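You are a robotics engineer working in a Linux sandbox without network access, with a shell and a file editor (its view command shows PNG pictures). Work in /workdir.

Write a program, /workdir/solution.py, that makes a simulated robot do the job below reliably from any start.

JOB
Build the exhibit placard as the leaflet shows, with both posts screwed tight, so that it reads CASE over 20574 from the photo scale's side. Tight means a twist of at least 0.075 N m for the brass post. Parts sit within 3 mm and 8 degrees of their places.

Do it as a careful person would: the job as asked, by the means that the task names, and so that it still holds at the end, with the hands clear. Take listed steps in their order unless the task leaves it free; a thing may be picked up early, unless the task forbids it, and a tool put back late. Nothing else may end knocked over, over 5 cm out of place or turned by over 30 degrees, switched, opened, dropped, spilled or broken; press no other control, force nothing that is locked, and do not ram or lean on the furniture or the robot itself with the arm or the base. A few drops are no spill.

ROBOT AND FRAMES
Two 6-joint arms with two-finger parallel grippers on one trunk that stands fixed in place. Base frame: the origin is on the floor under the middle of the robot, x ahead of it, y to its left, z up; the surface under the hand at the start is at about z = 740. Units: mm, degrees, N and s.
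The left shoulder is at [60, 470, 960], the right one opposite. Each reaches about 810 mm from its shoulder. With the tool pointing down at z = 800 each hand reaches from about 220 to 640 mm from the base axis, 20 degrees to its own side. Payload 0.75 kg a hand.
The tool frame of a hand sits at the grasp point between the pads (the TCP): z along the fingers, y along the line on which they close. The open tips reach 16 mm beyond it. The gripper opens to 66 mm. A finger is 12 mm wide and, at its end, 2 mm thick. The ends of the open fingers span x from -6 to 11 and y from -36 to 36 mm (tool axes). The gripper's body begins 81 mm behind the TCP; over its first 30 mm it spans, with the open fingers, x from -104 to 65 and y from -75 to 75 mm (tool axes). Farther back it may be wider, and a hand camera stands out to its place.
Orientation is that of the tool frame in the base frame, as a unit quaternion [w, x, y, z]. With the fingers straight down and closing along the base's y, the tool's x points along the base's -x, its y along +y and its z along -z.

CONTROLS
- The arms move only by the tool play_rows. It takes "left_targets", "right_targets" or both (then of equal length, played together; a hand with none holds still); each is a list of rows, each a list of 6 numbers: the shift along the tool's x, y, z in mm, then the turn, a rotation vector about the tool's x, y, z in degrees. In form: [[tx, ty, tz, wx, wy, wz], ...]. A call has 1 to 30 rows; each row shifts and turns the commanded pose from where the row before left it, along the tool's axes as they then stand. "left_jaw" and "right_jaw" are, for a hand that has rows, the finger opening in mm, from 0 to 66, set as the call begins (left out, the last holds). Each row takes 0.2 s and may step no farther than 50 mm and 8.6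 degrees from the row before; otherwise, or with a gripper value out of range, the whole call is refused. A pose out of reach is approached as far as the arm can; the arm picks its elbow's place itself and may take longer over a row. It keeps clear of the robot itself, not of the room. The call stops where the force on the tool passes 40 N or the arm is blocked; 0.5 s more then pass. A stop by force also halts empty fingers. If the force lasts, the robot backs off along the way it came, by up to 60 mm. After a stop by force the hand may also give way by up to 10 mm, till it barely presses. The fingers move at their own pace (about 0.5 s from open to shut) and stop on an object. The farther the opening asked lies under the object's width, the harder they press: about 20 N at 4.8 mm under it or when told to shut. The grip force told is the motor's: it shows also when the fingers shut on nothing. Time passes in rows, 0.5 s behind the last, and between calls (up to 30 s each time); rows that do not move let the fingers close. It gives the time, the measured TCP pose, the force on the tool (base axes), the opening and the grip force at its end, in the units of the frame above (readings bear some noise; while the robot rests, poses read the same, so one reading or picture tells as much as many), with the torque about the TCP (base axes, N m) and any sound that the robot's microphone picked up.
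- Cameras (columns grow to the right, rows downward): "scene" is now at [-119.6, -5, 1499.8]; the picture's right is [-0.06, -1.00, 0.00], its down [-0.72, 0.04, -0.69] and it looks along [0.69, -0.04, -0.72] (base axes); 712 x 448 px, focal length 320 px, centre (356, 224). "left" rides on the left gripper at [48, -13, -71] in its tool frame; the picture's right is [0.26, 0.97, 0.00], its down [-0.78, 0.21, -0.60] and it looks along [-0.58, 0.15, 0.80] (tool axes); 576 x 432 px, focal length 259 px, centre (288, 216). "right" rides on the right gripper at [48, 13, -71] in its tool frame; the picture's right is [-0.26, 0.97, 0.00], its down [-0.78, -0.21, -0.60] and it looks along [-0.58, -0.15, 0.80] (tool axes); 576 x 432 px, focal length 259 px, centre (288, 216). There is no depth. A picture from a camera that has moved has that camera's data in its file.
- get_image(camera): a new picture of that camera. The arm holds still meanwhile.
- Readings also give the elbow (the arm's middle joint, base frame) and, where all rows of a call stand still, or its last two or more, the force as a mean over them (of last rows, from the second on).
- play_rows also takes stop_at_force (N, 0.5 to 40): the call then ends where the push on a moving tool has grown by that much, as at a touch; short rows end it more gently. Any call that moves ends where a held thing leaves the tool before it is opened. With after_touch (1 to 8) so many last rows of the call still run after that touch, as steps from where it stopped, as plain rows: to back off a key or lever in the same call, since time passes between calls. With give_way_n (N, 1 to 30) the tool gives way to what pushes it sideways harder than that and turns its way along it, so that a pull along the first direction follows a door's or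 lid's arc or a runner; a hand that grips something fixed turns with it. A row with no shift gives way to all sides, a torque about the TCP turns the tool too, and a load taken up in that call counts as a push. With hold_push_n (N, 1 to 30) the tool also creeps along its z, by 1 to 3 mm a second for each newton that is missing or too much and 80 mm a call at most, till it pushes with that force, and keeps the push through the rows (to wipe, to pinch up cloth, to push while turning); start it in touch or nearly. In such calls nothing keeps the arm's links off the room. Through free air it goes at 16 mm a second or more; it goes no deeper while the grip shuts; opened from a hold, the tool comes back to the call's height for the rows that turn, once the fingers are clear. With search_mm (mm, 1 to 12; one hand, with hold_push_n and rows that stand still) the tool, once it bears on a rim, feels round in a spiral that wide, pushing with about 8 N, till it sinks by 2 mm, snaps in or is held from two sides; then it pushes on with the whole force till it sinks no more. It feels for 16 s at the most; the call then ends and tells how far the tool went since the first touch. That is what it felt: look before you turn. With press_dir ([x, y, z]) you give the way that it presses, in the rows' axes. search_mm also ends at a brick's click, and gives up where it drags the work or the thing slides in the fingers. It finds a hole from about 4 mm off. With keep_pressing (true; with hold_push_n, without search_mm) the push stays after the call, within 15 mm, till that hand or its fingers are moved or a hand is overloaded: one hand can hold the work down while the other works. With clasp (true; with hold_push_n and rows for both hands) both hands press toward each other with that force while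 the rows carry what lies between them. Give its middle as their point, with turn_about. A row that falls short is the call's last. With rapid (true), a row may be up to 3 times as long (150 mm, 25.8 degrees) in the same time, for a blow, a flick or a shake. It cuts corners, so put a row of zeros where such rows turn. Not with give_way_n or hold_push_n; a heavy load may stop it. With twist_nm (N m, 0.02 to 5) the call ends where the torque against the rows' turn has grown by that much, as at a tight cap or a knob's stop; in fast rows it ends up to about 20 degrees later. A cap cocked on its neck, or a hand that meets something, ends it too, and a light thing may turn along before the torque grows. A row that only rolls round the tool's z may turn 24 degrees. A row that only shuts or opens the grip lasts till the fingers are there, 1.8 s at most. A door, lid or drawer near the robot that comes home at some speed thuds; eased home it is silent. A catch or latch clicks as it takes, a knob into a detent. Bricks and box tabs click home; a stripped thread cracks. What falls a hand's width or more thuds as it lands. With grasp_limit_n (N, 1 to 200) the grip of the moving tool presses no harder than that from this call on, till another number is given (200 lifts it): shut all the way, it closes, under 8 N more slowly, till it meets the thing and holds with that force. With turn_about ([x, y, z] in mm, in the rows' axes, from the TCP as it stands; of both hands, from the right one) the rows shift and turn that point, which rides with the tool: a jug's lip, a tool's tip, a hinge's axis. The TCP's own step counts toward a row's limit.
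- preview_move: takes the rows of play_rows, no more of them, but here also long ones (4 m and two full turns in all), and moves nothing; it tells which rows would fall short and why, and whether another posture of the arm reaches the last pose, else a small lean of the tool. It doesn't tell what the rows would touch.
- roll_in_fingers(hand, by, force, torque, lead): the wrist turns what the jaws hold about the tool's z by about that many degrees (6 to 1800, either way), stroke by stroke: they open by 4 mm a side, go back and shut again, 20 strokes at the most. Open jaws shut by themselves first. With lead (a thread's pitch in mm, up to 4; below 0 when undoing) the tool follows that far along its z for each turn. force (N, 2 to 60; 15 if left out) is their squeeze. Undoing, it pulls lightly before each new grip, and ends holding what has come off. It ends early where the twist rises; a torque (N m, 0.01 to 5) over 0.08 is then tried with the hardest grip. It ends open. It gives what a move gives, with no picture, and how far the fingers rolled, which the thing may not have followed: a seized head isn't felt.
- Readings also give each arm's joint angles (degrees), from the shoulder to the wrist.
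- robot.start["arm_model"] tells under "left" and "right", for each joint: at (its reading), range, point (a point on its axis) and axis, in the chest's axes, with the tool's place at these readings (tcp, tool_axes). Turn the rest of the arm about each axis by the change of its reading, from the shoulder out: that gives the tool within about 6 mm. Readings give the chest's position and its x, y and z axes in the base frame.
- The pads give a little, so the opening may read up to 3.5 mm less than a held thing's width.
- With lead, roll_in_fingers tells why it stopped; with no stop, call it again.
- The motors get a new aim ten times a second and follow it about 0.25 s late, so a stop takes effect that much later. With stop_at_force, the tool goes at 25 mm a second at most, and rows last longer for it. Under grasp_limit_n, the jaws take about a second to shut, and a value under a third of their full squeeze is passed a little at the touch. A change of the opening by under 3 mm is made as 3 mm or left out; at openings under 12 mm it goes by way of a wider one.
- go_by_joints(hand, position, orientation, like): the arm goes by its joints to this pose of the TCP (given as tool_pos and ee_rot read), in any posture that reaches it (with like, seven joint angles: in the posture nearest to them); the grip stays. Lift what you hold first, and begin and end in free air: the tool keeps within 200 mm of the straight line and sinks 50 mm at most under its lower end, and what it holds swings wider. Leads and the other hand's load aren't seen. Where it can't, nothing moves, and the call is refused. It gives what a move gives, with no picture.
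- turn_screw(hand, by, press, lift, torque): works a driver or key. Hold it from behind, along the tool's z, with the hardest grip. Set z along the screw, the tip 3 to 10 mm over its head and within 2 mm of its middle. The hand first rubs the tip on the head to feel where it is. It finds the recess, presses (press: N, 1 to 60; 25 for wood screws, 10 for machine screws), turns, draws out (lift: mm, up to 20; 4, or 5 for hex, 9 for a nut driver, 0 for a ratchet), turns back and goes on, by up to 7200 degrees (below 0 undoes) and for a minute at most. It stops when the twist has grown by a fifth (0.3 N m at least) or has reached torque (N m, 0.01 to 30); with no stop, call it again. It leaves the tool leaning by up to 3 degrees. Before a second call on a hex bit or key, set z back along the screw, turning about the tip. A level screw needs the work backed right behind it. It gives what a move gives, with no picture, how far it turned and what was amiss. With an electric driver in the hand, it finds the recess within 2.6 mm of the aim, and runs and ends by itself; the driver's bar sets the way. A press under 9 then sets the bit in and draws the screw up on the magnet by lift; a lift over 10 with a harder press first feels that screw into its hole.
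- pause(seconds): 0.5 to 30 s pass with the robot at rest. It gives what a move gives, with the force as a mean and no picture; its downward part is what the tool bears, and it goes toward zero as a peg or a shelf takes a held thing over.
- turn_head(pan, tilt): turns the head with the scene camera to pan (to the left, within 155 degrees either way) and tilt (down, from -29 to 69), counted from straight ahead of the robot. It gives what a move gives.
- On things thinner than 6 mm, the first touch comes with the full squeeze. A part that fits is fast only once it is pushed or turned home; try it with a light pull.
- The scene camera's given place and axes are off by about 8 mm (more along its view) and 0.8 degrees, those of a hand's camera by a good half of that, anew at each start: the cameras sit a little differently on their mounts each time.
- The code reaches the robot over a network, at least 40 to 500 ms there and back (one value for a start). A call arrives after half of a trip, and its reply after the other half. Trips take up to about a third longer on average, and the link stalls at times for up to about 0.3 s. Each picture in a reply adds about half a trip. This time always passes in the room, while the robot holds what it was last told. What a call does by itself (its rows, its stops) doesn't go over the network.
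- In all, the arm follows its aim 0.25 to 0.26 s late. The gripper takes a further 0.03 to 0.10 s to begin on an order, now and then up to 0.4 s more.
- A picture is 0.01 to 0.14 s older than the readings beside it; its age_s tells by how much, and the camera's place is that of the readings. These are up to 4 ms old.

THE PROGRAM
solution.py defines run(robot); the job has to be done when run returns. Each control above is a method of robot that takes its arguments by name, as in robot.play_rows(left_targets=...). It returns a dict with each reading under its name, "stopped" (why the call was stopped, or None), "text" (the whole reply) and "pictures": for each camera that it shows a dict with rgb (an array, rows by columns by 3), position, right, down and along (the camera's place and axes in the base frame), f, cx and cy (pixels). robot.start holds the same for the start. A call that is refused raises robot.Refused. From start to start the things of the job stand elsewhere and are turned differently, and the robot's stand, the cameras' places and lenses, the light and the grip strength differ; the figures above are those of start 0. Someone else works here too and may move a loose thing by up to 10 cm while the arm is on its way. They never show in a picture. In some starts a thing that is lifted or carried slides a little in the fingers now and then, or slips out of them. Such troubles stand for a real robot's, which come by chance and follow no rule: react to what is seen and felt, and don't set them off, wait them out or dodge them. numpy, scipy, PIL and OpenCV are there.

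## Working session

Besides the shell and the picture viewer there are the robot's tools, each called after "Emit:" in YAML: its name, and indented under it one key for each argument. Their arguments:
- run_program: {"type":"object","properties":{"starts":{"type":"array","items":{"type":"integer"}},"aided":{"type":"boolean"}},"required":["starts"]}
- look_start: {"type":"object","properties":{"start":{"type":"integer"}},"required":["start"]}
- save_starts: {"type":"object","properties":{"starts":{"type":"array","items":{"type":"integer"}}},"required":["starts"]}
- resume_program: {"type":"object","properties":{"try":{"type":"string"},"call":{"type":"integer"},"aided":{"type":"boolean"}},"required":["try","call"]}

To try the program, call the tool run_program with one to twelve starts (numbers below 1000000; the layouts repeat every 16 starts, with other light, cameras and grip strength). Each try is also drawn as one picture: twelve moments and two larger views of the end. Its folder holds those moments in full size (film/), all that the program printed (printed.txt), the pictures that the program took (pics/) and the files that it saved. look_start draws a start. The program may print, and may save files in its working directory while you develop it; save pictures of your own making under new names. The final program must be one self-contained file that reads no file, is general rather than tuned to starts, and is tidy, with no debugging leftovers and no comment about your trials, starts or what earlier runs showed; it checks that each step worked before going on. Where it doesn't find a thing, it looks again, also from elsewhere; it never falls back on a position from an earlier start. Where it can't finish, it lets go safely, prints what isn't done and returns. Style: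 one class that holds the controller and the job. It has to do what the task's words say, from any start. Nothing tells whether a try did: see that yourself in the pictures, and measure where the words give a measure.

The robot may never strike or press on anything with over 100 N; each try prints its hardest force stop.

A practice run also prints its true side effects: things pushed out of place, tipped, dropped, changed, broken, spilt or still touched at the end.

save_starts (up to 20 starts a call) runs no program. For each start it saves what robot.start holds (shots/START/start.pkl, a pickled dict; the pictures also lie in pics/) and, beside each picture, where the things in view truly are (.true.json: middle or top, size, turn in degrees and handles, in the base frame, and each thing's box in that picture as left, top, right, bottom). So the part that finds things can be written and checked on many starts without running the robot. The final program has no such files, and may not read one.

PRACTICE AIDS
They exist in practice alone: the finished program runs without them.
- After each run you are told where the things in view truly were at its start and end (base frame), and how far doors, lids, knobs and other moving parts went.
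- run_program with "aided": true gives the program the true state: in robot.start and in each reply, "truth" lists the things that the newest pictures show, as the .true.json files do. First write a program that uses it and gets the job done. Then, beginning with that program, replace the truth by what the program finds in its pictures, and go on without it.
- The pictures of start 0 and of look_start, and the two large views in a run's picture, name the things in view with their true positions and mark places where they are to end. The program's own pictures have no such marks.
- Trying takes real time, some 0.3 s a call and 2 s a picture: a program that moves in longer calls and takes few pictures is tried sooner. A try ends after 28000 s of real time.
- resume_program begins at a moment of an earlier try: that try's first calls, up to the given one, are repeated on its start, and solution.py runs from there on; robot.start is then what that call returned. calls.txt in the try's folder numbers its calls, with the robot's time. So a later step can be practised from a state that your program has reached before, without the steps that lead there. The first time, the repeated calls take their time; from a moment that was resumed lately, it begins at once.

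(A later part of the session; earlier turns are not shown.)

```bash
cd /workdir && ls && wc -l src/*.py dev/*.py && ls runs | tail -8 && for s in 0 7 3 8; do echo "== $s"; cut -c1-220 runs/015_start$s/notes.txt | head -70; done
```

```text
dev
pics
runs
shots
solution.py
src
start0
v
   284 src/a_head.py
    91 src/b_parts.py
   139 src/c_pictures.py
   218 src/d_state.py
    76 src/e_motion.py
   115 src/f_travel.py
    82 src/g_plan.py
   124 src/h_handle.py
     7 dev/a3.py
    55 dev/base1.py
    32 dev/base2.py
     8 dev/build.py
    16 dev/crop.py
    79 dev/devlib.py
    24 dev/e1.py
    31 dev/e2.py
    19 dev/e3.py
    29 dev/e4.py
    36 dev/e5.py
    22 dev/e6.py
    51 dev/e7.py
    44 dev/e8.py
    67 dev/e9.py
    24 dev/fing0.py
    51 dev/fing1.py
    15 dev/kin1.py
    54 dev/kin2.py
    45 dev/kin3.py
    14 dev/lay.py
     1 dev/none.py
    36 dev/offplan.py
    27 dev/rectfit.py
    40 dev/sagfit.py
    14 dev/sagfit2.py
    16 dev/sheet.py
    16 dev/show.py
  1277 dev/sol.py
    18 dev/t1.py
    11 dev/t2.py
    18 dev/t3.py
    40 dev/util.py
   101 dev/vis0.py
    75 dev/xlib.py
  3542 total
013_start12
014_start0
014_start12
014_start7
015_start0
015_start3
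015_start7
015_start8
== 0
7 fingers True 1.0
9 fingers True 1.0
11 fingers True 1.0
15 fingers True 1.0
17 fingers True 1.0
19 fingers True 1.0
22    track l base 0 True  0.92 n525 s1 [-2.5  2.2 -8.2  0.5  1.5 -1.2]
24    track l base 0 True  0.86 n399 s2 [ 1.9 -0.2 -0.2  0.3 -0.1 -0.3]
27    track r base 0 True  0.87 n491 s3 [  3.2  -4.8 -13.7   1.7  -2.    3.4]
29    track r base 0 True  0.97 n558 s1 [-0.7  1.1  0.9  0.2 -0.2 -0.2]
31    track r post 13 True  0.71 n75 s18 [-15.4  -7.7  -3.    0.2   2.    0.1]
31    track r post 14 True  0.84 n89 s4 [ 3.2 -0.7  3.6 -2.4  1.3 -0.1]
33    track r post 13 True  0.75 n79 s3 [-0.8  0.2  1.3  0.6 -0.7 -0. ]
33    track r post 14 True  0.64 n68 s6 [-3.1 -2.8 -7.1  0.3  0.3 -0.1]
36    track r post 14 True  0.55 n58 s21 [-5.  -1.2  0.7  0.6 -1.6  1.2] 0.52 n55 s13 [-4.4 27.4 -2.7  0.4 -0.1 -0.1]
38    track r post 14 True  0.56 n59 s1 [-0.5  0.   1.2  0.3 -0.1 -0.1] 0.55 n58 s0 [-0.6 -0.2  0.4  0.2 -0.1  0.1]
42    track r post 14 True  1.00 n65 s15 [ 2.5  0.6  4.1  0.2 -1.8  0. ]
43 view -8.69 6.74
43 view 8.28 23.59
45 cam [np.float64(91.813), np.float64(-27.096), np.float64(135.879), np.float64(-99.533), np.float64(-73.465), np.float64(84.394)]
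45 view 9.94 18.43
48    <play_rows> left hand out of reach, approached as far as the arm can: row 19 (row 19: the arm would meet the robot's body; short by 11.0 mm and 0.0 degrees)
48 Traceback (most recent call last):
  File "solution.py", line 1188, in guarded
    try: f(b)
         ~^^^
  File "solution.py", line 1276, in exp
    (posts if x in(445,448,443) else tiles)(b)
    ~~~~~~~~~~~~~~~~~~~~~~~~~~~~~~~~~~~~~~~^^^
  File "solution.py", line 1233, in posts
    b.travel(L,T[c.argmax()],OPEN); v=b.picture(L); b.say('cam',list(np.round(untwist(inv(b.camera(v)[0])@b.where(post)),3)))
    ~~~~~~~~^^^^^^^^^^^^^^^^^^^^^^
  File "solution.py", line 878, in travel
    raise Setback("the %s arm was stopped on its way" % arm.hand)
RuntimeError: the left arm was stopped on its way

48 cpu 4.99 clock 111.8
== 7
7 fingers True 1.0
9 fingers True 1.0
11 fingers True 1.0
15 fingers True 1.0
17 fingers True 1.0
19 fingers True 1.0
22    track l base 0 True  0.91 n520 s3 [-1.  -4.5 -6.  -3.2 -0.7  2.9]
24    track l base 0 True  0.92 n516 s1 [ 0.3  1.8 -0.5  0.3  0.1  0. ]
27    track r base 0 True  0.97 n537 s5 [  8.2  -0.6 -21.5   1.9  -3.2   0. ]
29    track r base 0 True  0.94 n513 s3 [-3.1 -0.1  1.3  0.5  0.4  0.2]
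31    track r post 13 True  0.81 n87 s26 [10.2  7.5  4.9  5.2 -7.8 -0.2]
31    track r post 14 True  0.79 n80 s22 [17.   0.3 -8.8  2.  -5.7 -0.5]
33    track r post 13 True  0.75 n80 s1 [-1.8  0.4  3.1  0.2  0.1  0.2]
33    track r post 14 True  0.71 n76 s10 [-4.3  0.5  5.5  0.6 -0.   0.3]
36    track r post 13 False  0.15 n16 s1 [ 1.3 -0.7 -2.9 -0.1  0.2  0. ] 0.37 n39 s13 [  8.6 -14.1  -4.8  -0.9   1.4   0.1]
36 Traceback (most recent call last):
  File "solution.py", line 1188, in guarded
    try: f(b)
         ~^^^
  File "solution.py", line 1276, in exp
    (posts if x in(445,448,443) else tiles)(b)
    ~~~~~~~~~~~~~~~~~~~~~~~~~~~~~~~~~~~~~~~^^^
  File "solution.py", line 1226, in posts
    arm=b.fetch(post,seat)
  File "solution.py", line 1116, in fetch
    self.pick(part, hold)
    ~~~~~~~~~^^^^^^^^^^^^
  File "solution.py", line 1035, in pick
    self.sight(arm, part)
    ~~~~~~~~~~^^^^^^^^^^^
  File "solution.py", line 1011, in sight
    raise Setback("the %s is not where it was" % part.kind)
RuntimeError: the post is not where it was

36 cpu 3.58 clock 77.6
== 3
7 fingers True 1.0
9 fingers True 1.0
11 fingers True 1.0
15 fingers True 1.0
17 fingers True 1.0
19 fingers True 1.0
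22    track l base 0 True  0.96 n552 s1 [ 7.   5.5  3.1  1.  -1.2 -0.7]
24    track l base 0 True  0.97 n546 s2 [ 0.9 -1.5 -0.1  0.3 -0.3 -0.3]
27    track r base 0 True  0.94 n472 s1 [  2.2  -5.7 -11.9  -0.4  -1.5   0.6]
29    track r base 0 True  0.91 n456 s1 [-1.2  0.4  0.  -0.   0.1 -0. ]
31    track l number 1 True  1.00 n90 s3 [ 0.8 -1.8 -2.5  0.3  0.3  0.1]
34    track l number 1 True  1.00 n90 s1 [-0.1  0.   0.4  0.2 -0.1  0.1]
36    track l number 1 True  1.00 n85 s1 [-0.  -0.   0.5  0.3 -0.   0.1]
40    track l number 1 True  0.97 n60 s5 [ 0.6  0.5 -0.3  1.2  0.1  0.1]
40    truth [304.0, 179.0, 793.0] yaw -118.0 tilt 1 [768.0, 818.0] est [303.27 178.68 791.58] -119 1
42    track l base 0 True  0.88 n203 s1 [-1.4 -1.1 -0.6  0.1  0.1 -0.1] 0.88 n204 s1 [-1.4 -1.  -0.6  0.2  0.1 -0.1]
42    track l number 1 True STRAYED 0.75 n44 s6 [-0.6 -0.5  1.2 -0.   0.2  0.1] 0.95 n61 s5 [ -1.6  -0.5 -12.5  -0.2   1.2   0.6]
44    track l base 0 True  0.86 n204 s0 [-0.1  0.1 -0.1  0.1  0.  -0.1] 0.87 n206 s0 [ 0.4  0.1 -0.2  0.1  0.1 -0. ]
44    track l number 1 True  0.95 n61 s1 [-0.  -0.   0.  -0.  -0.1  0.2]
54    track l base 0 True  0.91 n216 s1 [ 0.5  0.  -0.8 -0.   0.  -0. ] 0.91 n217 s1 [ 0.6  0.  -0.8 -0.   0.  -0. ]
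54    track l number 1 True  0.94 n49 s1 [ 0.2 -0.  -0.2 -0.1 -0.1  0.1]
54    truth [458.0, 68.0, 778.0] yaw -90.0 tilt 2 [752.0, 803.0] est [458.87  68.94 779.37] -90 0
54 PECK number aim [0. 0.] hover [ 1.2   0.96 14.45] felt [-0.17  0.44 -0.13] seen [-0.43  0.4   0.39  0.11 -0.21 -0.13] F [ 1.2 -1.7 10.6]
56    track l base 0 True  0.88 n216 s1 [-0.5 -0.3  0.1  0.   0.1 -0.1] 0.88 n218 s0 [-0.6 -0.3  0.1  0.   0.1 -0.1]
56    track l number 1 True  0.95 n60 s0 [ 0.2  0.1 -0.1  0.1 -0.1  0.1]
66    track l base 0 True  0.90 n216 s1 [ 0.4  0.2 -0.6  0.   0.   0. ] 0.90 n216 s0 [ 0.4  0.2 -0.6 -0.   0.   0. ]
66    track l number 1 True  0.94 n48 s0 [ 0.3  0.  -0.3 -0.  -0.1  0. ]
66    truth [458.0, 68.0, 778.0] yaw -90.0 tilt 2 [752.0, 803.0] est [458.85  68.86 779.41] -89 0
66 PECK number aim [0. 0.] hover [-0.08  0.82 13.73] felt [-0.41  0.43  0.03] seen [-0.51  0.28  0.43 -0.07  0.12  0.11] F [-5.9  7.3  8.5]
68    track l base 0 True  0.86 n208 s0 [-0.3 -0.3  0.1  0.   0.1 -0. ] 0.86 n210 s0 [-1.1 -0.3  0.3  0.1 -0.  -0. ]
68    track l number 1 True  0.95 n60 s0 [-0.1 -0.   0.1  0.  -0.1  0.1]
78    track l base 0 True  0.92 n225 s0 [ 0.2  0.2 -0.2  0.   0.   0. ] 0.91 n222 s0 [ 0.3  0.2 -0.2  0.   0.   0. ]
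78    track l number 1 True  0.94 n46 s0 [ 0.1 -0.1  0.1 -0.  -0.1  0. ]
78    truth [458.0, 68.0, 778.0] yaw -90.0 tilt 2 [752.0, 803.0] est [458.53  69.15 779.21] -90 0
78 PECK number aim [0. 0.] hover [-0.21 -0.42 12.36] felt [-0.56  0.18  0.09] seen [-0.67 -0.01  0.23  0.01 -0.17  0.04] F [-7.9 10.2  7. ]
82    track l number 1 True  1.00 n78 s1 [ 0.2 -0.3 -0.1  0.2 -0.9 -0.6]
82    truth [458.0, 68.0, 777.0] yaw -90.0 tilt 0 [752.0, 802.0] est [458.28  69.43 779.19] -90 1
82 released [-0.59 -0.17  0.22  0.23 -1.02 -0.57]
84    track l number 2 True  0.81 n73 s1 [ 0.1 -2.   0.1 -0.1 -0.2 -0.3] 0.81 n73 s0 [ 0.1 -2.  -0.  -0.1 -0.1 -0.5]
86    track l number 2 True  1.00 n90 s2 [-1.5  1.   1.1  0.3  0.1 -0.2]
88    track l number 2 True  1.00 n90 s1 [ 0.4 -0.1 -0.4  0.2  0.  -0.1]
92    track l number 2 True  0.96 n44 s1 [-0.  -0.4 -0.1 -0.4  0.   0.2]
92    truth [399.0, 406.0, 792.0] yaw -120.0 tilt 1 [767.0, 817.0] est [398.21 405.76 791.54] -120 0
94    track l base 0 True  0.78 n126 s1 [-0.3  0.1  0.2  0.3  0.1  0.1] 0.81 n131 s1 [-0.5  0.1  0.2  0.4  0.1  0.1]
94    track l number 2 True  1.00 n44 s0 [-0.2  0.  -0.   0.   0.1  0. ]
96    track l base 0 True  0.77 n134 s1 [-0.3  0.4  0.1  0.2  0.1  0.1] 0.76 n132 s1 [-0.5  0.4  0.1  0.2  0.   0.1]
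96    track l number 2 True  1.00 n26 s0 [ 0.  0. -0.  0. -0.  0.]
106    track l base 0 True  0.88 n158 s1 [ 0.   0.1 -0.2  0.2  0.1  0.1] 0.89 n159 s1 [ 0.1  0.1 -0.2  0.3  0.1  0.1]
106    truth [458.0, 20.0, 777.0] yaw -90.0 tilt 0 [752.0, 802.0] est [459.07  20.03 777.13] -90 0
106 PECK number aim [0. 0.] hover [-1.04 -0.76 13.27] felt [ 0.06  0.01 -1.9 ] seen [ 0.07  0.01 -1.86 -0.32 -0.06 -0.22] F [-2.8  5.1  8.3]
108    track l base 0 True  0.75 n129 s1 [-0.4 -0.3  0.2  0.1  0.1 -0. ] 0.78 n132 s0 [-0.7 -0.3  0.3  0.1  0.1 -0.1]
108    track l number 2 True  1.00 n30 s0 [-0.2 -0.   0.2  0.   0.   0. ]
118    track l base 0 True  0.80 n144 s1 [ 0.2  0.1 -0.3  0.2  0.   0.1] 0.83 n149 s1 [ 0.5  0.1 -0.4  0.3  0.1  0.1]
118    truth [459.0, 20.0, 777.0] yaw -90.0 tilt 0 [752.0, 802.0] est [459.5   19.79 777.14] -90 0
118 PECK number aim [0. 0.] hover [-1.21 -1.1  12.61] felt [ 0.42  0.44 -2.04] seen [ 0.3   0.46 -1.85 -0.28  0.01 -0.03] F [-2.   4.6  9.2]
120    track l base 0 True  0.78 n135 s1 [-0.3 -0.1  0.3  0.1  0.1  0. ] 0.80 n137 s1 [-0.5 -0.1  0.3  0.2  0.   0. ]
120    track l number 2 True  1.00 n27 s0 [-0.2 -0.   0.3  0.  -0.   0. ]
127    track l base 0 True  0.85 n153 s1 [ 0.1  0.2 -0.   0.1 -0.1  0.1] 0.87 n156 s0 [ 0.5  0.2 -0.1  0.1 -0.1  0.1]
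127    truth [458.0, 20.0, 777.0] yaw -89.0 tilt 0 [752.0, 802.0] est [459.1   19.9  777.05] -89 0
127 PECK number aim [0. 0.] hover [-0.58 -0.05 13.48] felt [ 0.27  0.28 -1.96] seen [ 0.19  0.18 -1.94 -0.04  0.04  0.14] F [-0.2  1.6  8.9]
131    track l number 2 True  1.00 n48 s1 [-0.3  0.1  1.4 -0.7  0.  -0.4]
131    truth [458.0, 20.0, 777.0] yaw -89.0 tilt 0 [752.0, 802.0] est [459.48  19.86 777.54] -90 1
131 released [ 0.21  0.27 -1.45 -0.69  0.06 -0.21]
133    track l number 5 True  1.00 n90 s1 [-0.4 -1.   0.7 -0.2  0.1 -0.2]
136    track l number 5 True  0.97 n76 s1 [ 1.4  0.2  0.5 -0.  -0.1  0. ]
138    track l number 5 True STRAYED 0.65 n31 s2 [ 0.3 -0.   1.4 -0.1  0.1  0.1] 0.77 n58 s1 [-0.3 -0.1  1.2 -0.1  0.1  0.1]
142    track l number 5 True  0.85 n29 s0 [-0.1 -0.  -0.4 -0.1 -0.1  0.1] 0.86 n32 s0 [-0.3 -0.1 -0.6 -0.1 -0.2  0.3]
145    track l number 5 True  1.00 n42 s0 [ 0.1  0.1 -0.1  0.1 -0.3 -0.1]
153    track r number 5 True  1.00 n90 s0 [-1.1 -1.   1.1 -0.3  0.3  0.3]
155    track r number 5 True  1.00 n90 s1 [-0.3 -0.2 -0.4  0.1  0.  -0.1]
== 8
7 fingers True 1.0
9 fingers True 1.0
11 fingers True 0.99
15 fingers True 1.0
17 fingers True 1.0
19 fingers True 1.0
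22    track l base 0 True  0.91 n508 s2 [ -4.8  -5.8 -10.4  -1.4   1.3  -1.3]
24    track l base 0 True  0.97 n554 s1 [ 1.   0.7  0.7  0.2  0.1 -0.1]
27    track r base 0 True  0.98 n527 s3 [-2.6 -2.8 -1.4  0.1  0.4  2.4]
29    track r base 0 True  0.98 n443 s1 [-0.3 -0.8 -0.7  0.1  0.1  0.2]
31    track l number 4 True  1.00 n90 s1 [-1.3  0.  -0.3  0.2 -0.1 -0.4]
34    track l number 4 True  1.00 n90 s1 [-0.5  1.2 -0.5  0.3  0.2 -0.1]
36    track l number 4 True  1.00 n90 s1 [ 0.3  0.6 -0.7  0.2  0.1  0. ]
40    track l number 4 True  1.00 n41 s0 [-0.4 -0.3 -0.1 -0.3  0.2  0. ]
40    truth [292.0, 267.0, 793.0] yaw -101.0 tilt 1 [768.0, 819.0] est [291.41 267.79 792.65] -101 0
42    track l base 0 True  0.78 n91 s1 [ 0.9 -0.4  0.5  0.2 -0.1  0. ] 0.78 n91 s0 [ 0.9 -0.3  0.4  0.2 -0.1  0. ]
42    track l number 4 True  1.00 n41 s0 [-0.1 -0.1  0.  -0.1  0.1  0. ]
44    track l base 0 True  0.73 n72 s1 [ 0.2 -0.2  0.2  0.2 -0.1 -0.1] 0.76 n77 s0 [ 0.1 -0.2  0.2  0.2 -0.1 -0.1]
44    track l number 4 True  1.00 n41 s0 [-0.  -0.  -0.1 -0.   0.1  0. ]
54    track l base 0 True  0.75 n64 s1 [ 0.2  0.2 -0.4  0.2  0.1 -0.1] 0.74 n63 s1 [ 0.3  0.1 -0.3  0.2 -0.  -0.2]
54    track l number 4 True  1.00 n20 s0 [ 0.1  0.  -0.1  0.  -0.   0. ]
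54    truth [424.0, 160.0, 777.0] yaw -81.0 tilt 0 [752.0, 802.0] est [424.47 161.01 777.22] -81 0
54 PECK number aim [0. 0.] hover [ 0.75 -0.31 13.64] felt [ 0.    1.01 -1.93] seen [-0.13  0.69 -1.76 -0.13  0.04  0.  ] F [-1.   2.2 10.2]
56    track l base 0 True  0.75 n74 s1 [ 0.1 -0.1  0.   0.  -0.1  0.1] 0.78 n77 s0 [ 0.   0.1  0.1  0.  -0.1  0.2]
56    track l number 4 True  1.00 n41 s0 [-0.   0.  -0.1 -0.   0.1  0. ]
64    track l base 0 True  0.83 n68 s2 [ 0.3  0.1  0.1  0.3  0.  -0.1] 0.81 n66 s1 [ 0.4 -0.   0.1  0.3 -0.  -0.2]
64    track l number 4 True  1.00 n25 s0 [ 0.   0.  -0.1  0.  -0.  -0. ]
64    truth [423.0, 160.0, 788.0] yaw -81.0 tilt 1 [762.0, 813.0] est [424.37 160.88 787.66] -81 0
64 PECK number aim [0. 0.] hover [ 0.43  0.2  13.39] felt [0.28 0.72 8.89] seen [ 0.04  0.57  8.69 -0.13 -0.04 -0.05] F [-1.2  4.5 11.1]
66    track l base 0 True  0.74 n65 s1 [-0.2 -0.3 -0.1  0.1 -0.  -0. ] 0.74 n65 s0 [-0.2 -0.3 -0.1  0.1 -0.  -0. ]
66    track l number 4 True  1.00 n41 s0 [ 0.   0.  -0.3  0.   0.1  0. ]
76    track l base 0 True  0.74 n63 s1 [ 0.5  0.3  0.   0.2 -0.  -0.1] 0.74 n63 s0 [ 0.6  0.2  0.1  0.2 -0.  -0.1]
76    track l number 4 True  1.00 n20 s0 [ 0.1  0.  -0.2  0.   0.   0. ]
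76    truth [424.0, 160.0, 777.0] yaw -81.0 tilt 0 [752.0, 802.0] est [424.4  161.23 777.94] -81 0
76 PECK number aim [0. 0.] hover [ 1.43  0.11 14.48] felt [-0.01  0.96 -0.92] seen [-0.38  0.68 -1.02 -0.01  0.14  0.01] F [-2.8  2.7 12.6]
80    track l number 4 True  1.00 n53 s1 [-0.1 -0.7 -0.3 -0.5  0.1 -0.3]
80    truth [424.0, 160.0, 777.0] yaw -81.0 tilt 0 [752.0, 802.0] est [424.12 161.28 777.79] -82 0
80 released [-0.49  0.22 -1.17 -0.45  0.21 -0.28]
82    track l number 1 True  1.00 n90 s1 [ 0.1 -0.5  1.5  0.2 -0.  -0.3]
84    track l number 1 True  1.00 n90 s0 [ 0.1 -0.2 -0.6 -0.  -0.1  0. ]
86    track l number 1 True  1.00 n90 s1 [-0.1 -0.4 -0.5 -0.1 -0.1  0.1]
92    track l number 1 True  1.00 n42 s1 [ 0.5  0.5  0.1  0.5 -0.1  0.1]
92    truth [320.0, 456.0, 794.0] yaw 128.0 tilt 1 [769.0, 819.0] est [319.09 456.5  793.62] 128 0
95    track l base 0 True  0.71 n104 s1 [-0.   0.   0.9  0.1 -0.1 -0. ] 0.76 n111 s1 [-0.4  0.1  1.1  0.2 -0.1  0. ]
95    track l number 1 True  1.00 n42 s0 [ 0.1  0.   0.   0.1 -0.1 -0. ]
97    track l base 0 True  0.80 n103 s1 [ 0.1  0.4 -0.3  0.  -0.1 -0. ] 0.80 n103 s0 [ 0.2  0.4 -0.3  0.1 -0.   0. ]
97    track l number 1 True  1.00 n42 s0 [-0.  -0.  -0.2  0.  -0.1 -0. ]
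104    track l base 0 True  0.90 n101 s1 [-0.3 -0.1  0.3  0.  -0.1 -0.1] 0.90 n101 s0 [-0.4 -0.2  0.2  0.1 -0.  -0.1]
104    truth [430.0, 113.0, 777.0] yaw -81.0 tilt 0 [752.0, 802.0] est [430.87 112.97 776.8 ] -82 0
104 PECK number aim [0. 0.] hover [ 0.2   0.13 13.48] felt [ 0.1  -0.13 -1.99] seen [ 0.37 -0.03 -2.15  0.08  0.09 -0.3 ] F [-1.8  2.   8.7]
106    track l base 0 True  0.81 n105 s0 [ 0.2 -0.1 -0.1  0.  -0.  -0. ] 0.78 n101 s0 [ 0.3 -0.1  0.1  0.1 -0.  -0.1]
106    track l number 1 True  1.00 n42 s0 [-0.1 -0.1 -0.4 -0.  -0.1  0. ]
116    track l base 0 True  0.89 n101 s0 [-0.3  0.3  0.2  0.1 -0.  -0.1] 0.92 n102 s0 [ 1.5  0.3  0.2  0.1  0.1 -0.2]
116    truth [431.0, 113.0, 777.0] yaw -81.0 tilt 0 [752.0, 802.0] est [431.94 112.53 776.55] -81 0
116 PECK number aim [0. 0.] hover [-0.24  0.49 12.71] felt [ 0.83  1.3  -2.25] seen [ 1.1   1.01 -2.41  0.21 -0.2  -0.13] F [ 0.2  1.2 11.3]
118    track l base 0 True  0.73 n94 s0 [-0.  -0.2 -0.1 -0.1  0.   0. ] 0.78 n102 s0 [-0.2 -0.2  0.   0.1 -0.   0. ]
118    track l number 1 True  1.00 n42 s1 [-0.1 -0.2 -0.6 -0.1 -0.1  0. ]
129    track l base 0 True  0.92 n105 s0 [-0.2  0.4  0.2  0.1 -0.  -0.1] 0.89 n102 s0 [-0.2  0.3  0.2  0.1  0.  -0.1]
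129    truth [431.0, 113.0, 777.0] yaw -81.0 tilt 0 [752.0, 802.0] est [431.86 112.51 776.51] -81 0
129 PECK number aim [0. 0.] hover [-0.5  -0.41 14.1 ] felt [ 0.99  1.26 -2.28] seen [ 1.14  0.89 -2.45  0.13 -0.3  -0.12] F [-1.9  2.2 12.6]
133    track l number 1 True  1.00 n58 s0 [ 0.1 -0.1  0.1  0.3 -0.3  0.2]
133    truth [431.0, 113.0, 777.0] yaw -81.0 tilt 0 [752.0, 802.0] est [431.65 112.53 776.53] -81 1
133 released [ 1.22  0.79 -2.43  0.39 -0.58  0.03]
135    track l number 5 True  0.72 n65 s1 [-0.6 -1.4 -0.3 -0.2 -0.1 -0.1] 0.72 n65 s0 [-0.7 -1.5 -0.4 -0.1 -0.1 -0.1]
138    track l number 5 True  1.00 n90 s1 [-0.7  0.4 -0.5 -0.   0.1 -0.4]
140    track l number 5 True  1.00 n90 s0 [ 0.2 -0.  -0.4  0.   0.1 -0. ]
144    track l number 5 True  1.00 n39 s1 [ 0.9  0.1 -0.5  0.1  0.   0.2]
144    truth [318.0, 331.0, 793.0] yaw -92.0 tilt 0 [768.0, 818.0] est [318.07 331.17 791.5 ] -93 0
146    track l base 0 True  0.84 n102 s1 [-0.1  0.2  0.2  0.2  0.1  0.1] 0.85 n103 s1 [-0.1  0.2  0.2  0.3  0.1  0.1]
146    track l number 5 True  1.00 n39 s0 [-0.1 -0.1  0.1 -0.   0.1  0. ]
```

```bash
cd /workdir && cat src/a_head.py src/b_parts.py
```

```text
"""Builds the exhibit placard with two arms, in the order of the leaflet.

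Lengths are in mm and angles in degrees. A pose is a 4x4 matrix, and most helpers also take
stacks of poses. A part's frame sits in the middle of its foot, with x along it, z up and its
front toward -y.
"""
import itertools
from types import SimpleNamespace as Record

import cv2
import numpy as np
from scipy.spatial.transform import Rotation

X, Y, Z = np.eye(3)
RAD = np.pi / 180


# ---------------------------------------------------------------- poses and boxes

def pose(rotation=np.eye(3), place=(0, 0, 0)):
    rotation, place = np.asarray(rotation, float), np.asarray(place, float)
    T = np.zeros(np.broadcast_shapes(rotation.shape[:-2], place.shape[:-1]) + (4, 4))
    T[..., :3, :3], T[..., :3, 3], T[..., 3, 3] = rotation, place, 1
    return T


def shift(x=0, y=0, z=0):
    return pose(place=np.stack(np.broadcast_arrays(x, y, z), -1))


def turn(axis, angle):
    angle = np.asarray(angle, float)[..., None, None] * RAD
    cross = np.cross(np.eye(3), axis)
    return pose(np.eye(3) + np.sin(angle) * cross + (1 - np.cos(angle)) * cross @ cross)


def inv(T):
    back = np.swapaxes(T[..., :3, :3], -1, -2)
    return pose(back, -(back @ T[..., :3, 3:])[..., 0])


def apply(T, points):
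    """Points (k, 3), or one point, seen from the frame in which T is given."""
    points = np.asarray(points, float)
    if points.ndim == 1:
        return T[..., :3, :3] @ points + T[..., :3, 3]
    return points @ np.swapaxes(T[..., :3, :3], -1, -2) + T[..., None, :3, 3]


def twist(v):
    """The pose for a shift and a rotation vector."""
    v = np.asarray(v, float)
    return pose(Rotation.from_rotvec(v[..., 3:] * RAD).as_matrix(), v[..., :3])


def untwist(T):
    return np.concatenate([T[..., :3, 3], Rotation.from_matrix(T[..., :3, :3]).as_rotvec() / RAD], -1)


def adjoint(T):
    """Carries a small twist from the frame T into the frame in which T is given."""
    R = T[:3, :3]
    return np.block([[R, RAD * np.cross(np.eye(3), T[:3, 3]) @ R], [np.zeros((3, 3)), R]])


def between(A, B, shares):
    """Poses on the straight way from A to B."""
    return A @ twist(np.multiply.outer(shares, untwist(inv(A) @ B)))


def norm(v):
    return np.sqrt(np.sum(np.square(v), -1))


def unit(v):
    return v / (norm(v)[..., None] + 1e-9)


def heading(T):
    return np.arctan2(T[1, 0], T[0, 0]) / RAD


def tilt(T):
    """The angle between a pose's z and the vertical."""
    return np.arccos(np.clip(T[..., 2, 2], -1, 1)) / RAD


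def grid(*values):
    """All combinations of the values, as one array for each argument."""
    return [g.ravel() for g in np.meshgrid(*values, indexing="ij")]


def boxes(*spans):
    """Frames and half sizes of boxes, each given as x0, x1, y0, y1, z0, z1."""
    spans = np.array(spans, float).reshape(-1, 3, 2)
    return pose(place=spans.mean(2)), abs(spans[..., 1] - spans[..., 0]) / 2


def moved(T, solid):
    return T @ solid[0], solid[1]


def joined(solids):
    solids = list(solids) + [boxes()]
    return np.concatenate([s[0] for s in solids]), np.concatenate([s[1] for s in solids])


def clearance(frames, halves, solid, enough=40.):
    """The least gap, up to `enough`, between each set of moving boxes (n, k) and the solid."""
    least = np.full(len(frames), enough)
    for frame, half in zip(*solid):
        centres = (frames[..., :3, 3] - frame[:3, 3]) @ frame[:3, :3]
        n, k = np.nonzero(norm(np.maximum(abs(centres) - half, 0)) - norm(halves) < least[:, None])
        if not len(n):
            continue
        t, own = centres[n, k], halves[k]
        R = frame[:3, :3].T @ frames[n, k, :3, :3]
        size = abs(R)
        gap = np.maximum((abs(t) - half - np.einsum("nij,nj->ni", size, own)).max(1),
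                         (abs(np.einsum("ni,nij->nj", t, R)) - own - half @ size).max(1))
        a, b = [1, 2, 0], [2, 0, 1]
        across = (abs(t[:, b, None] * R[:, a] - t[:, a, None] * R[:, b])
                  - half[a, None] * size[:, b] - half[b, None] * size[:, a]
                  - own[:, None, a] * size[:, :, b] - own[:, None, b] * size[:, :, a])
        across = np.where(size < .99, across / np.sqrt(np.maximum(1 - R * R, .01)), -1e3)
        np.minimum.at(least, n, np.maximum(gap, across.max((1, 2))))
    return least


def hidden(eye, points, solid, margin=0.):
    """Which points have one of the solid's boxes between them and the eye."""
    back = inv(solid[0])
    start = apply(back, eye)[:, None]
    way = apply(back, points) - start
    way = np.where(abs(way) < 1e-6, 1e-6, way)
    reach = (solid[1] + margin)[:, None] * np.sign(way)
    enters, leaves = ((-reach - start) / way).max(2), ((reach - start) / way).min(2)
    return ((enters < leaves) & (enters > 0) & (enters < 1)).any(0)


# ---------------------------------------------------------------- the arms

HANDS = ("left", "right")
SIDE = {"left": 1, "right": -1}
OTHER = {"left": "right", "right": "left"}
DOWN = turn(Y, 180)
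UPPER_ARM, FOREARM, WRIST = np.hypot(59.55, 300), 300, 199.74
ELBOW_KINK = np.arctan2(59.55, 300) / RAD
LINKS = ((Z, np.eye(4)), (Y, shift(59.55, 0, 300) @ turn(Y, -90)), (Y, shift(FOREARM)),
         (X, np.eye(4)), (Y, np.eye(4)), (X, shift(WRIST) @ turn(Y, 90)))
JOINT_RANGE = np.array([[-110, -60, 29, -130, 14, -166], [110, 67.5, 150, 130, 120, 166]])
TRIM_LIMIT = np.array([.5, .9, .8, 1, 1, 1])
OPEN = 66
PAD = np.array([3., 0, 6])
FINGER_CORNERS = np.array([[8.47, .42, 18.06], [-1.26, .05, 16.31], [15.93, 19.55, -22], [-20.85, 5.47, -37]])
FINGER_KNUCKLE = np.array([[25, 3, -36], [31, 5, -46], [25, 24, -37], [30, 27, -46], [19, 3, -28]])
FOREARM_BOX = boxes((-20, 330, -35, 35, -35, 35))


def link_frames(q):
    """The frames that the six joints turn, then the tool's, all from the shoulder."""
    T, frames = np.eye(4), []
    for (axis, link), angle in zip(LINKS, np.moveaxis(np.asarray(q, float), -1, 0)):
        frames.append(T @ turn(axis, angle))
        T = frames[-1] @ link
    return frames + [T]


def forward(q):
    return link_frames(q)[-1]


def joint_slopes(q):
    """The twist of the tool, in its own frame, for a degree of each joint."""
    frames = link_frames(q)
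    return np.array([adjoint(inv(frames[-1]) @ frame)[:, 3:] @ axis for frame, (axis, _) in zip(frames, LINKS)]).T


def inverse(T):
    """Joint angles for a tool pose given from the shoulder; a pose too far gets a straight arm."""
    wrist = T[..., :3, 3] - WRIST * T[..., :3, 2]
    far = np.clip(norm(wrist), 60, UPPER_ARM + FOREARM - 1e-6)
    swing = np.arctan2(wrist[..., 1], wrist[..., 0]) / RAD
    bend = np.arccos((far ** 2 - UPPER_ARM ** 2 - FOREARM ** 2) / (2 * UPPER_ARM * FOREARM)) / RAD
    lift = (np.arctan2(norm(wrist[..., :2]), wrist[..., 2])
            - np.arccos((UPPER_ARM ** 2 + far ** 2 - FOREARM ** 2) / (2 * UPPER_ARM * far))) / RAD
    rest = inv(turn(Z, swing) @ turn(Y, lift + bend - 90)) @ T @ turn(Y, -90)
    return np.stack([swing, lift - ELBOW_KINK, bend + ELBOW_KINK,
                     np.arctan2(rest[..., 1, 0], -rest[..., 2, 0]) / RAD,
                     np.arccos(np.clip(rest[..., 0, 0], -1, 1)) / RAD,
                     np.arctan2(rest[..., 0, 1], rest[..., 0, 2]) / RAD], -1)


def joint_room(q):
    """How far the joints are from the nearest end of their working range."""
    return np.minimum(q - JOINT_RANGE[0], JOINT_RANGE[1] - q).min(-1)


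def joint_give(q):
    """How far each joint sags under the arm's weight, and how far a command must lead it before it moves."""
    frames = link_frames(q)
    weights = apply(frames[6], -120 * Z), frames[4][:3, 3], frames[2][:3, 3]
    levers = np.array([np.cross(weights - frame[:3, 3], -Z) @ frame[:3, :3] @ axis / 100
                       for frame, (axis, _) in zip(frames, LINKS)])
    load = (levers * [[0, 0, 0], [.5, .25, .4], [.6, .4, 0], [1, 0, 0], [1, 0, 0], [0, 0, 0]]).sum(1)
    return ([0, .1, 0, 0, .1, 0] + load * [0, .25, .17, .65, .3, 0],
            [.22, .12, .34, .1, .1, .22] + abs(load) * [0, .14, .02, 0, 0, 0])


def finger_boxes(gap):
    steps = ((-3, 10, 5, 8, 17), (-6, 13, 10, -2, 8), (-10, 16, 15, -12, -2), (-15, 21, 22, -26, -12),
             (-24, 31, 29, -75, -26))
    return boxes(*[(x0, x1, s * gap / 2, s * (gap / 2 + thick), z0, z1)
                   for x0, x1, thick, z0, z1 in steps for s in (-1, 1)])


def palm_boxes(hand):
    s = -SIDE[hand]
    return boxes((-16, 35, -76, 76, -101, -75), (28, 68, s, 25 * s, -93, -68), (-36, 24, -24, 24, -165, -100),
                 (-109, -30, -26, 26, -145, -101), (-42, 42, -42, 42, -235, -165))


# ---------------------------------------------------------------- edge models

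# Each edge has a tint: the mix of log colours that is larger inside it than outside.
BLUE, DARK, GOLD, WHITE = range(4)
TINTS = np.array([[-.8, 0, .8], [-.3, -.3, -.3], [0, 1, -1], [0, 0, .8]], np.float32)


def edge_points(points, along, tint, face=(0, 0, 0), next_face=(0, 0, 0), radius=0.):
    """Rows of point, direction, the two faces' normals, tint and rounding.

    An edge shows where just one of its faces is turned to the eye; one without faces always shows.
    """
    columns = [np.broadcast_to(c, points.shape) for c in (points, along, face, next_face)]
    return np.c_[np.hstack(columns), np.full(len(points), tint), np.full(len(points), radius)]


def straight(a, b, tint, step, face=(0, 0, 0), next_face=(0, 0, 0), radius=0.):
    a, b = np.array(a, float), np.array(b, float)
    count = max(2, int(norm(b - a) / step))
    shares = (np.arange(count)[:, None] + 1) / (count + 1)
    return edge_points(a + shares * (b - a), unit(b - a), tint, face, next_face, radius)


def outline(span, tint, step, radius=0.):
    """The edges of a box with rounded corners, as seen against what lies behind it."""
    (frame,), (half,) = boxes(span)
    half, rows = half - radius, []
    for i, j in ((0, 1), (1, 2), (2, 0)):
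        for u, v in itertools.product((-1, 1), repeat=2):
            face, next_face = u * np.eye(3)[i], v * np.eye(3)[j]
            middle, reach = frame[:3, 3] + (face + next_face) * half, np.cross(face, next_face) * half
            rows.append(straight(middle - reach, middle + reach, tint, step, face, next_face, radius))
    return np.vstack(rows)


def patch(middle, u, v, tint, step):
    """The edges of a flat rectangle with half sides u and v, which faces along u x v."""
    corners = [np.array(middle, float) + s * u + t * v for s, t in ((-1, -1), (1, -1), (1, 1), (-1, 1))]
    return np.vstack([straight(corners[i - 1], corners[i], tint, step, unit(np.cross(u, v))) for i in range(4)])


def ring(middle, radius, tint, count, face=Z, rim=False):
    """The edge of a flat disc, or with `rim` that of a rod's end."""
    angles = np.arange(count) * 2 * np.pi / count
    out = np.c_[np.cos(angles), np.sin(angles), np.zeros(count)]
    return edge_points(np.array(middle) + radius * out, np.cross(face, out), tint, face, out * rim)


def rod(z0, z1, radius, tint, step):
    return np.vstack([straight(a * Z, b * Z, tint, step, radius=radius) for a, b in ((z0, z1), (z1, z0))])


def finger_edges(gap):
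    rows = []
    for side in (-1, 1):
        tip, heel, outer, inner = (FINGER_CORNERS + Y * gap / 2) * [1, side, 1]
        for a, b in ((tip + .6 * (outer - tip), tip), (.8 * tip + .2 * heel, .25 * tip + .75 * heel),
                     (heel, heel + .9 * (inner - heel))):
            rows.append(straight(*(a, b)[::side], DARK, 1.))
    return np.vstack(rows)


# ---------------------------------------------------------------- the parts

TABLE = 740.
PLATE = 24.
ROW = 20.
PITCH = 48.
HOLE = 138.
FRAME = -29.
SLOT = 10.
STUB = 8.
SHOULDER = 50.
POST = 132.
SOCKET = 10.
TILES = ("number", "letter")
SPREAD = 20
RELEASE = 12
RELAY = 3
NUDGED = np.diag([7, 7, .1, .1, .1, 4]) ** 2

# The table, the leaflets that stand along its back, and the other kits at its two ends.
ROOM = boxes((150, 1200, -1200, 1200, TABLE - 200, TABLE), (785, 1200, -1200, 1200, TABLE, TABLE + 270),
             (150, 1200, 680, 1200, TABLE, TABLE + 80), (150, 1200, -1200, -600, TABLE, TABLE + 160))


def base_edges():
    rows = [outline((-160, 160, -55, 55, 2.5, PLATE), BLUE, 5)]
    rows += [patch((PITCH * i, ROW, PLATE), 20.6 * X, 6.6 * Y, DARK, 3) for i in range(-2, 3)]
    for s in (-1, 1):
        rows += [ring((s * HOLE, ROW, PLATE), 3.2, DARK, 10), ring((s * HOLE, -35, PLATE + .5), 3.7, GOLD, 10)]
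        long = outline((-100, 100, FRAME + 13 * s, FRAME + 15.8 * s, PLATE, PLATE + 4), GOLD, 5)
        short = outline((101.6 * s, 104.4 * s, FRAME - 11, FRAME + 11, PLATE, PLATE + 4), GOLD, 3)
        rows += [long[abs(long[:, 3]) > .5], short[abs(short[:, 4]) > .5]]
    return np.vstack(rows)


def rail_edges():
    return np.vstack([outline((-152, 152, -12, 12, 0, 18), BLUE, 4)]
                     + [patch((PITCH * (i - 1.5), 0, 18), 20.6 * X, 6.6 * Y, DARK, 3) for i in range(4)]
                     + [ring((s * HOLE, 0, 18), 6.8, DARK, 16) for s in (-1, 1)])


def title_edges():
    return np.vstack([outline((-152, 152, -11, 11, 0, 36), BLUE, 3)])


def scale_edges():
    return np.vstack([outline((-100, 100, -12, 12, 0, 16), WHITE, 3)])


def post_edges():
    return np.vstack([rod(SHOULDER + 12, POST - 3, 5.7, GOLD, 3), rod(STUB, SHOULDER, 7.5, GOLD, 2.5),
                      ring((POST - 1) * Z, 4.6, GOLD, 16, rim=True), ring(STUB * Z, 7.7, GOLD, 48, -Z, rim=True)])


def grips(width, along, height, spins, leans, cost=0., back=0.):
    """Tool poses, in a part's frame, that have the pads on it. A negative lean puts the camera low."""
    x, spin, lean = grid(along, spins, leans)
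    poses = shift(x, 0, height) @ turn(Z, spin) @ turn(Y, lean) @ DOWN @ shift(*-PAD - back * Z)
    return Record(width=width, poses=poses, costs=cost + abs(x) / 25 + np.maximum(lean, 0) / 60)


def shape(edges, spans, holds, spins=(0, 180), depth_doubt=.002):
    """What is known of a kind of part: also the turns that leave it the same, and how well one picture ranges it."""
    return Record(edges=edges, solid=boxes(*spans), grips=holds, spins=turn(Z, spins), depth_doubt=depth_doubt)


def bar_shape(edges, length, width, height, pad):
    holds = [grips(width, (-22, 0, 22), pad, (0, 180), range(-35, 36, 7))]
    return shape(edges, [(-length / 2, length / 2, -width / 2, width / 2, 0, height)], holds)


def tile_shape(tint):
    span = (-20, 20, -6, 6, 0, 50)
    holds = [grips(12, [0], 38, (0, 180), range(-50, 51, 10)),
             grips(40, [0], 38, (90, 270), range(-45, 46, 15), cost=1, back=7)]
    return shape(outline(span, tint, 2, 1.5), [span], holds, [0], .008)


SHAPES = {
    "base": shape(base_edges(), [(-160, 160, -55, 55, 0, PLATE)], []),
    "rail": bar_shape(rail_edges(), 304, 24, 18, 15),
    "title": bar_shape(title_edges(), 304, 22, 36, 25),
    "scale": bar_shape(scale_edges(), 200, 24, 16, 17),
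    "post": shape(post_edges(), [(-6, 6, -6, 6, 0, POST), (-8, 8, -8, 8, STUB, SHOULDER)],
                  [grips(16, [0], 45, [0], (-30, -40, -50))], range(0, 360, 15), .025),
    "number": tile_shape(WHITE),
    "letter": tile_shape(GOLD),
}
PASSING_GRIPS = grips(12, [0], POST - 14, [0], (-50, -60))
```

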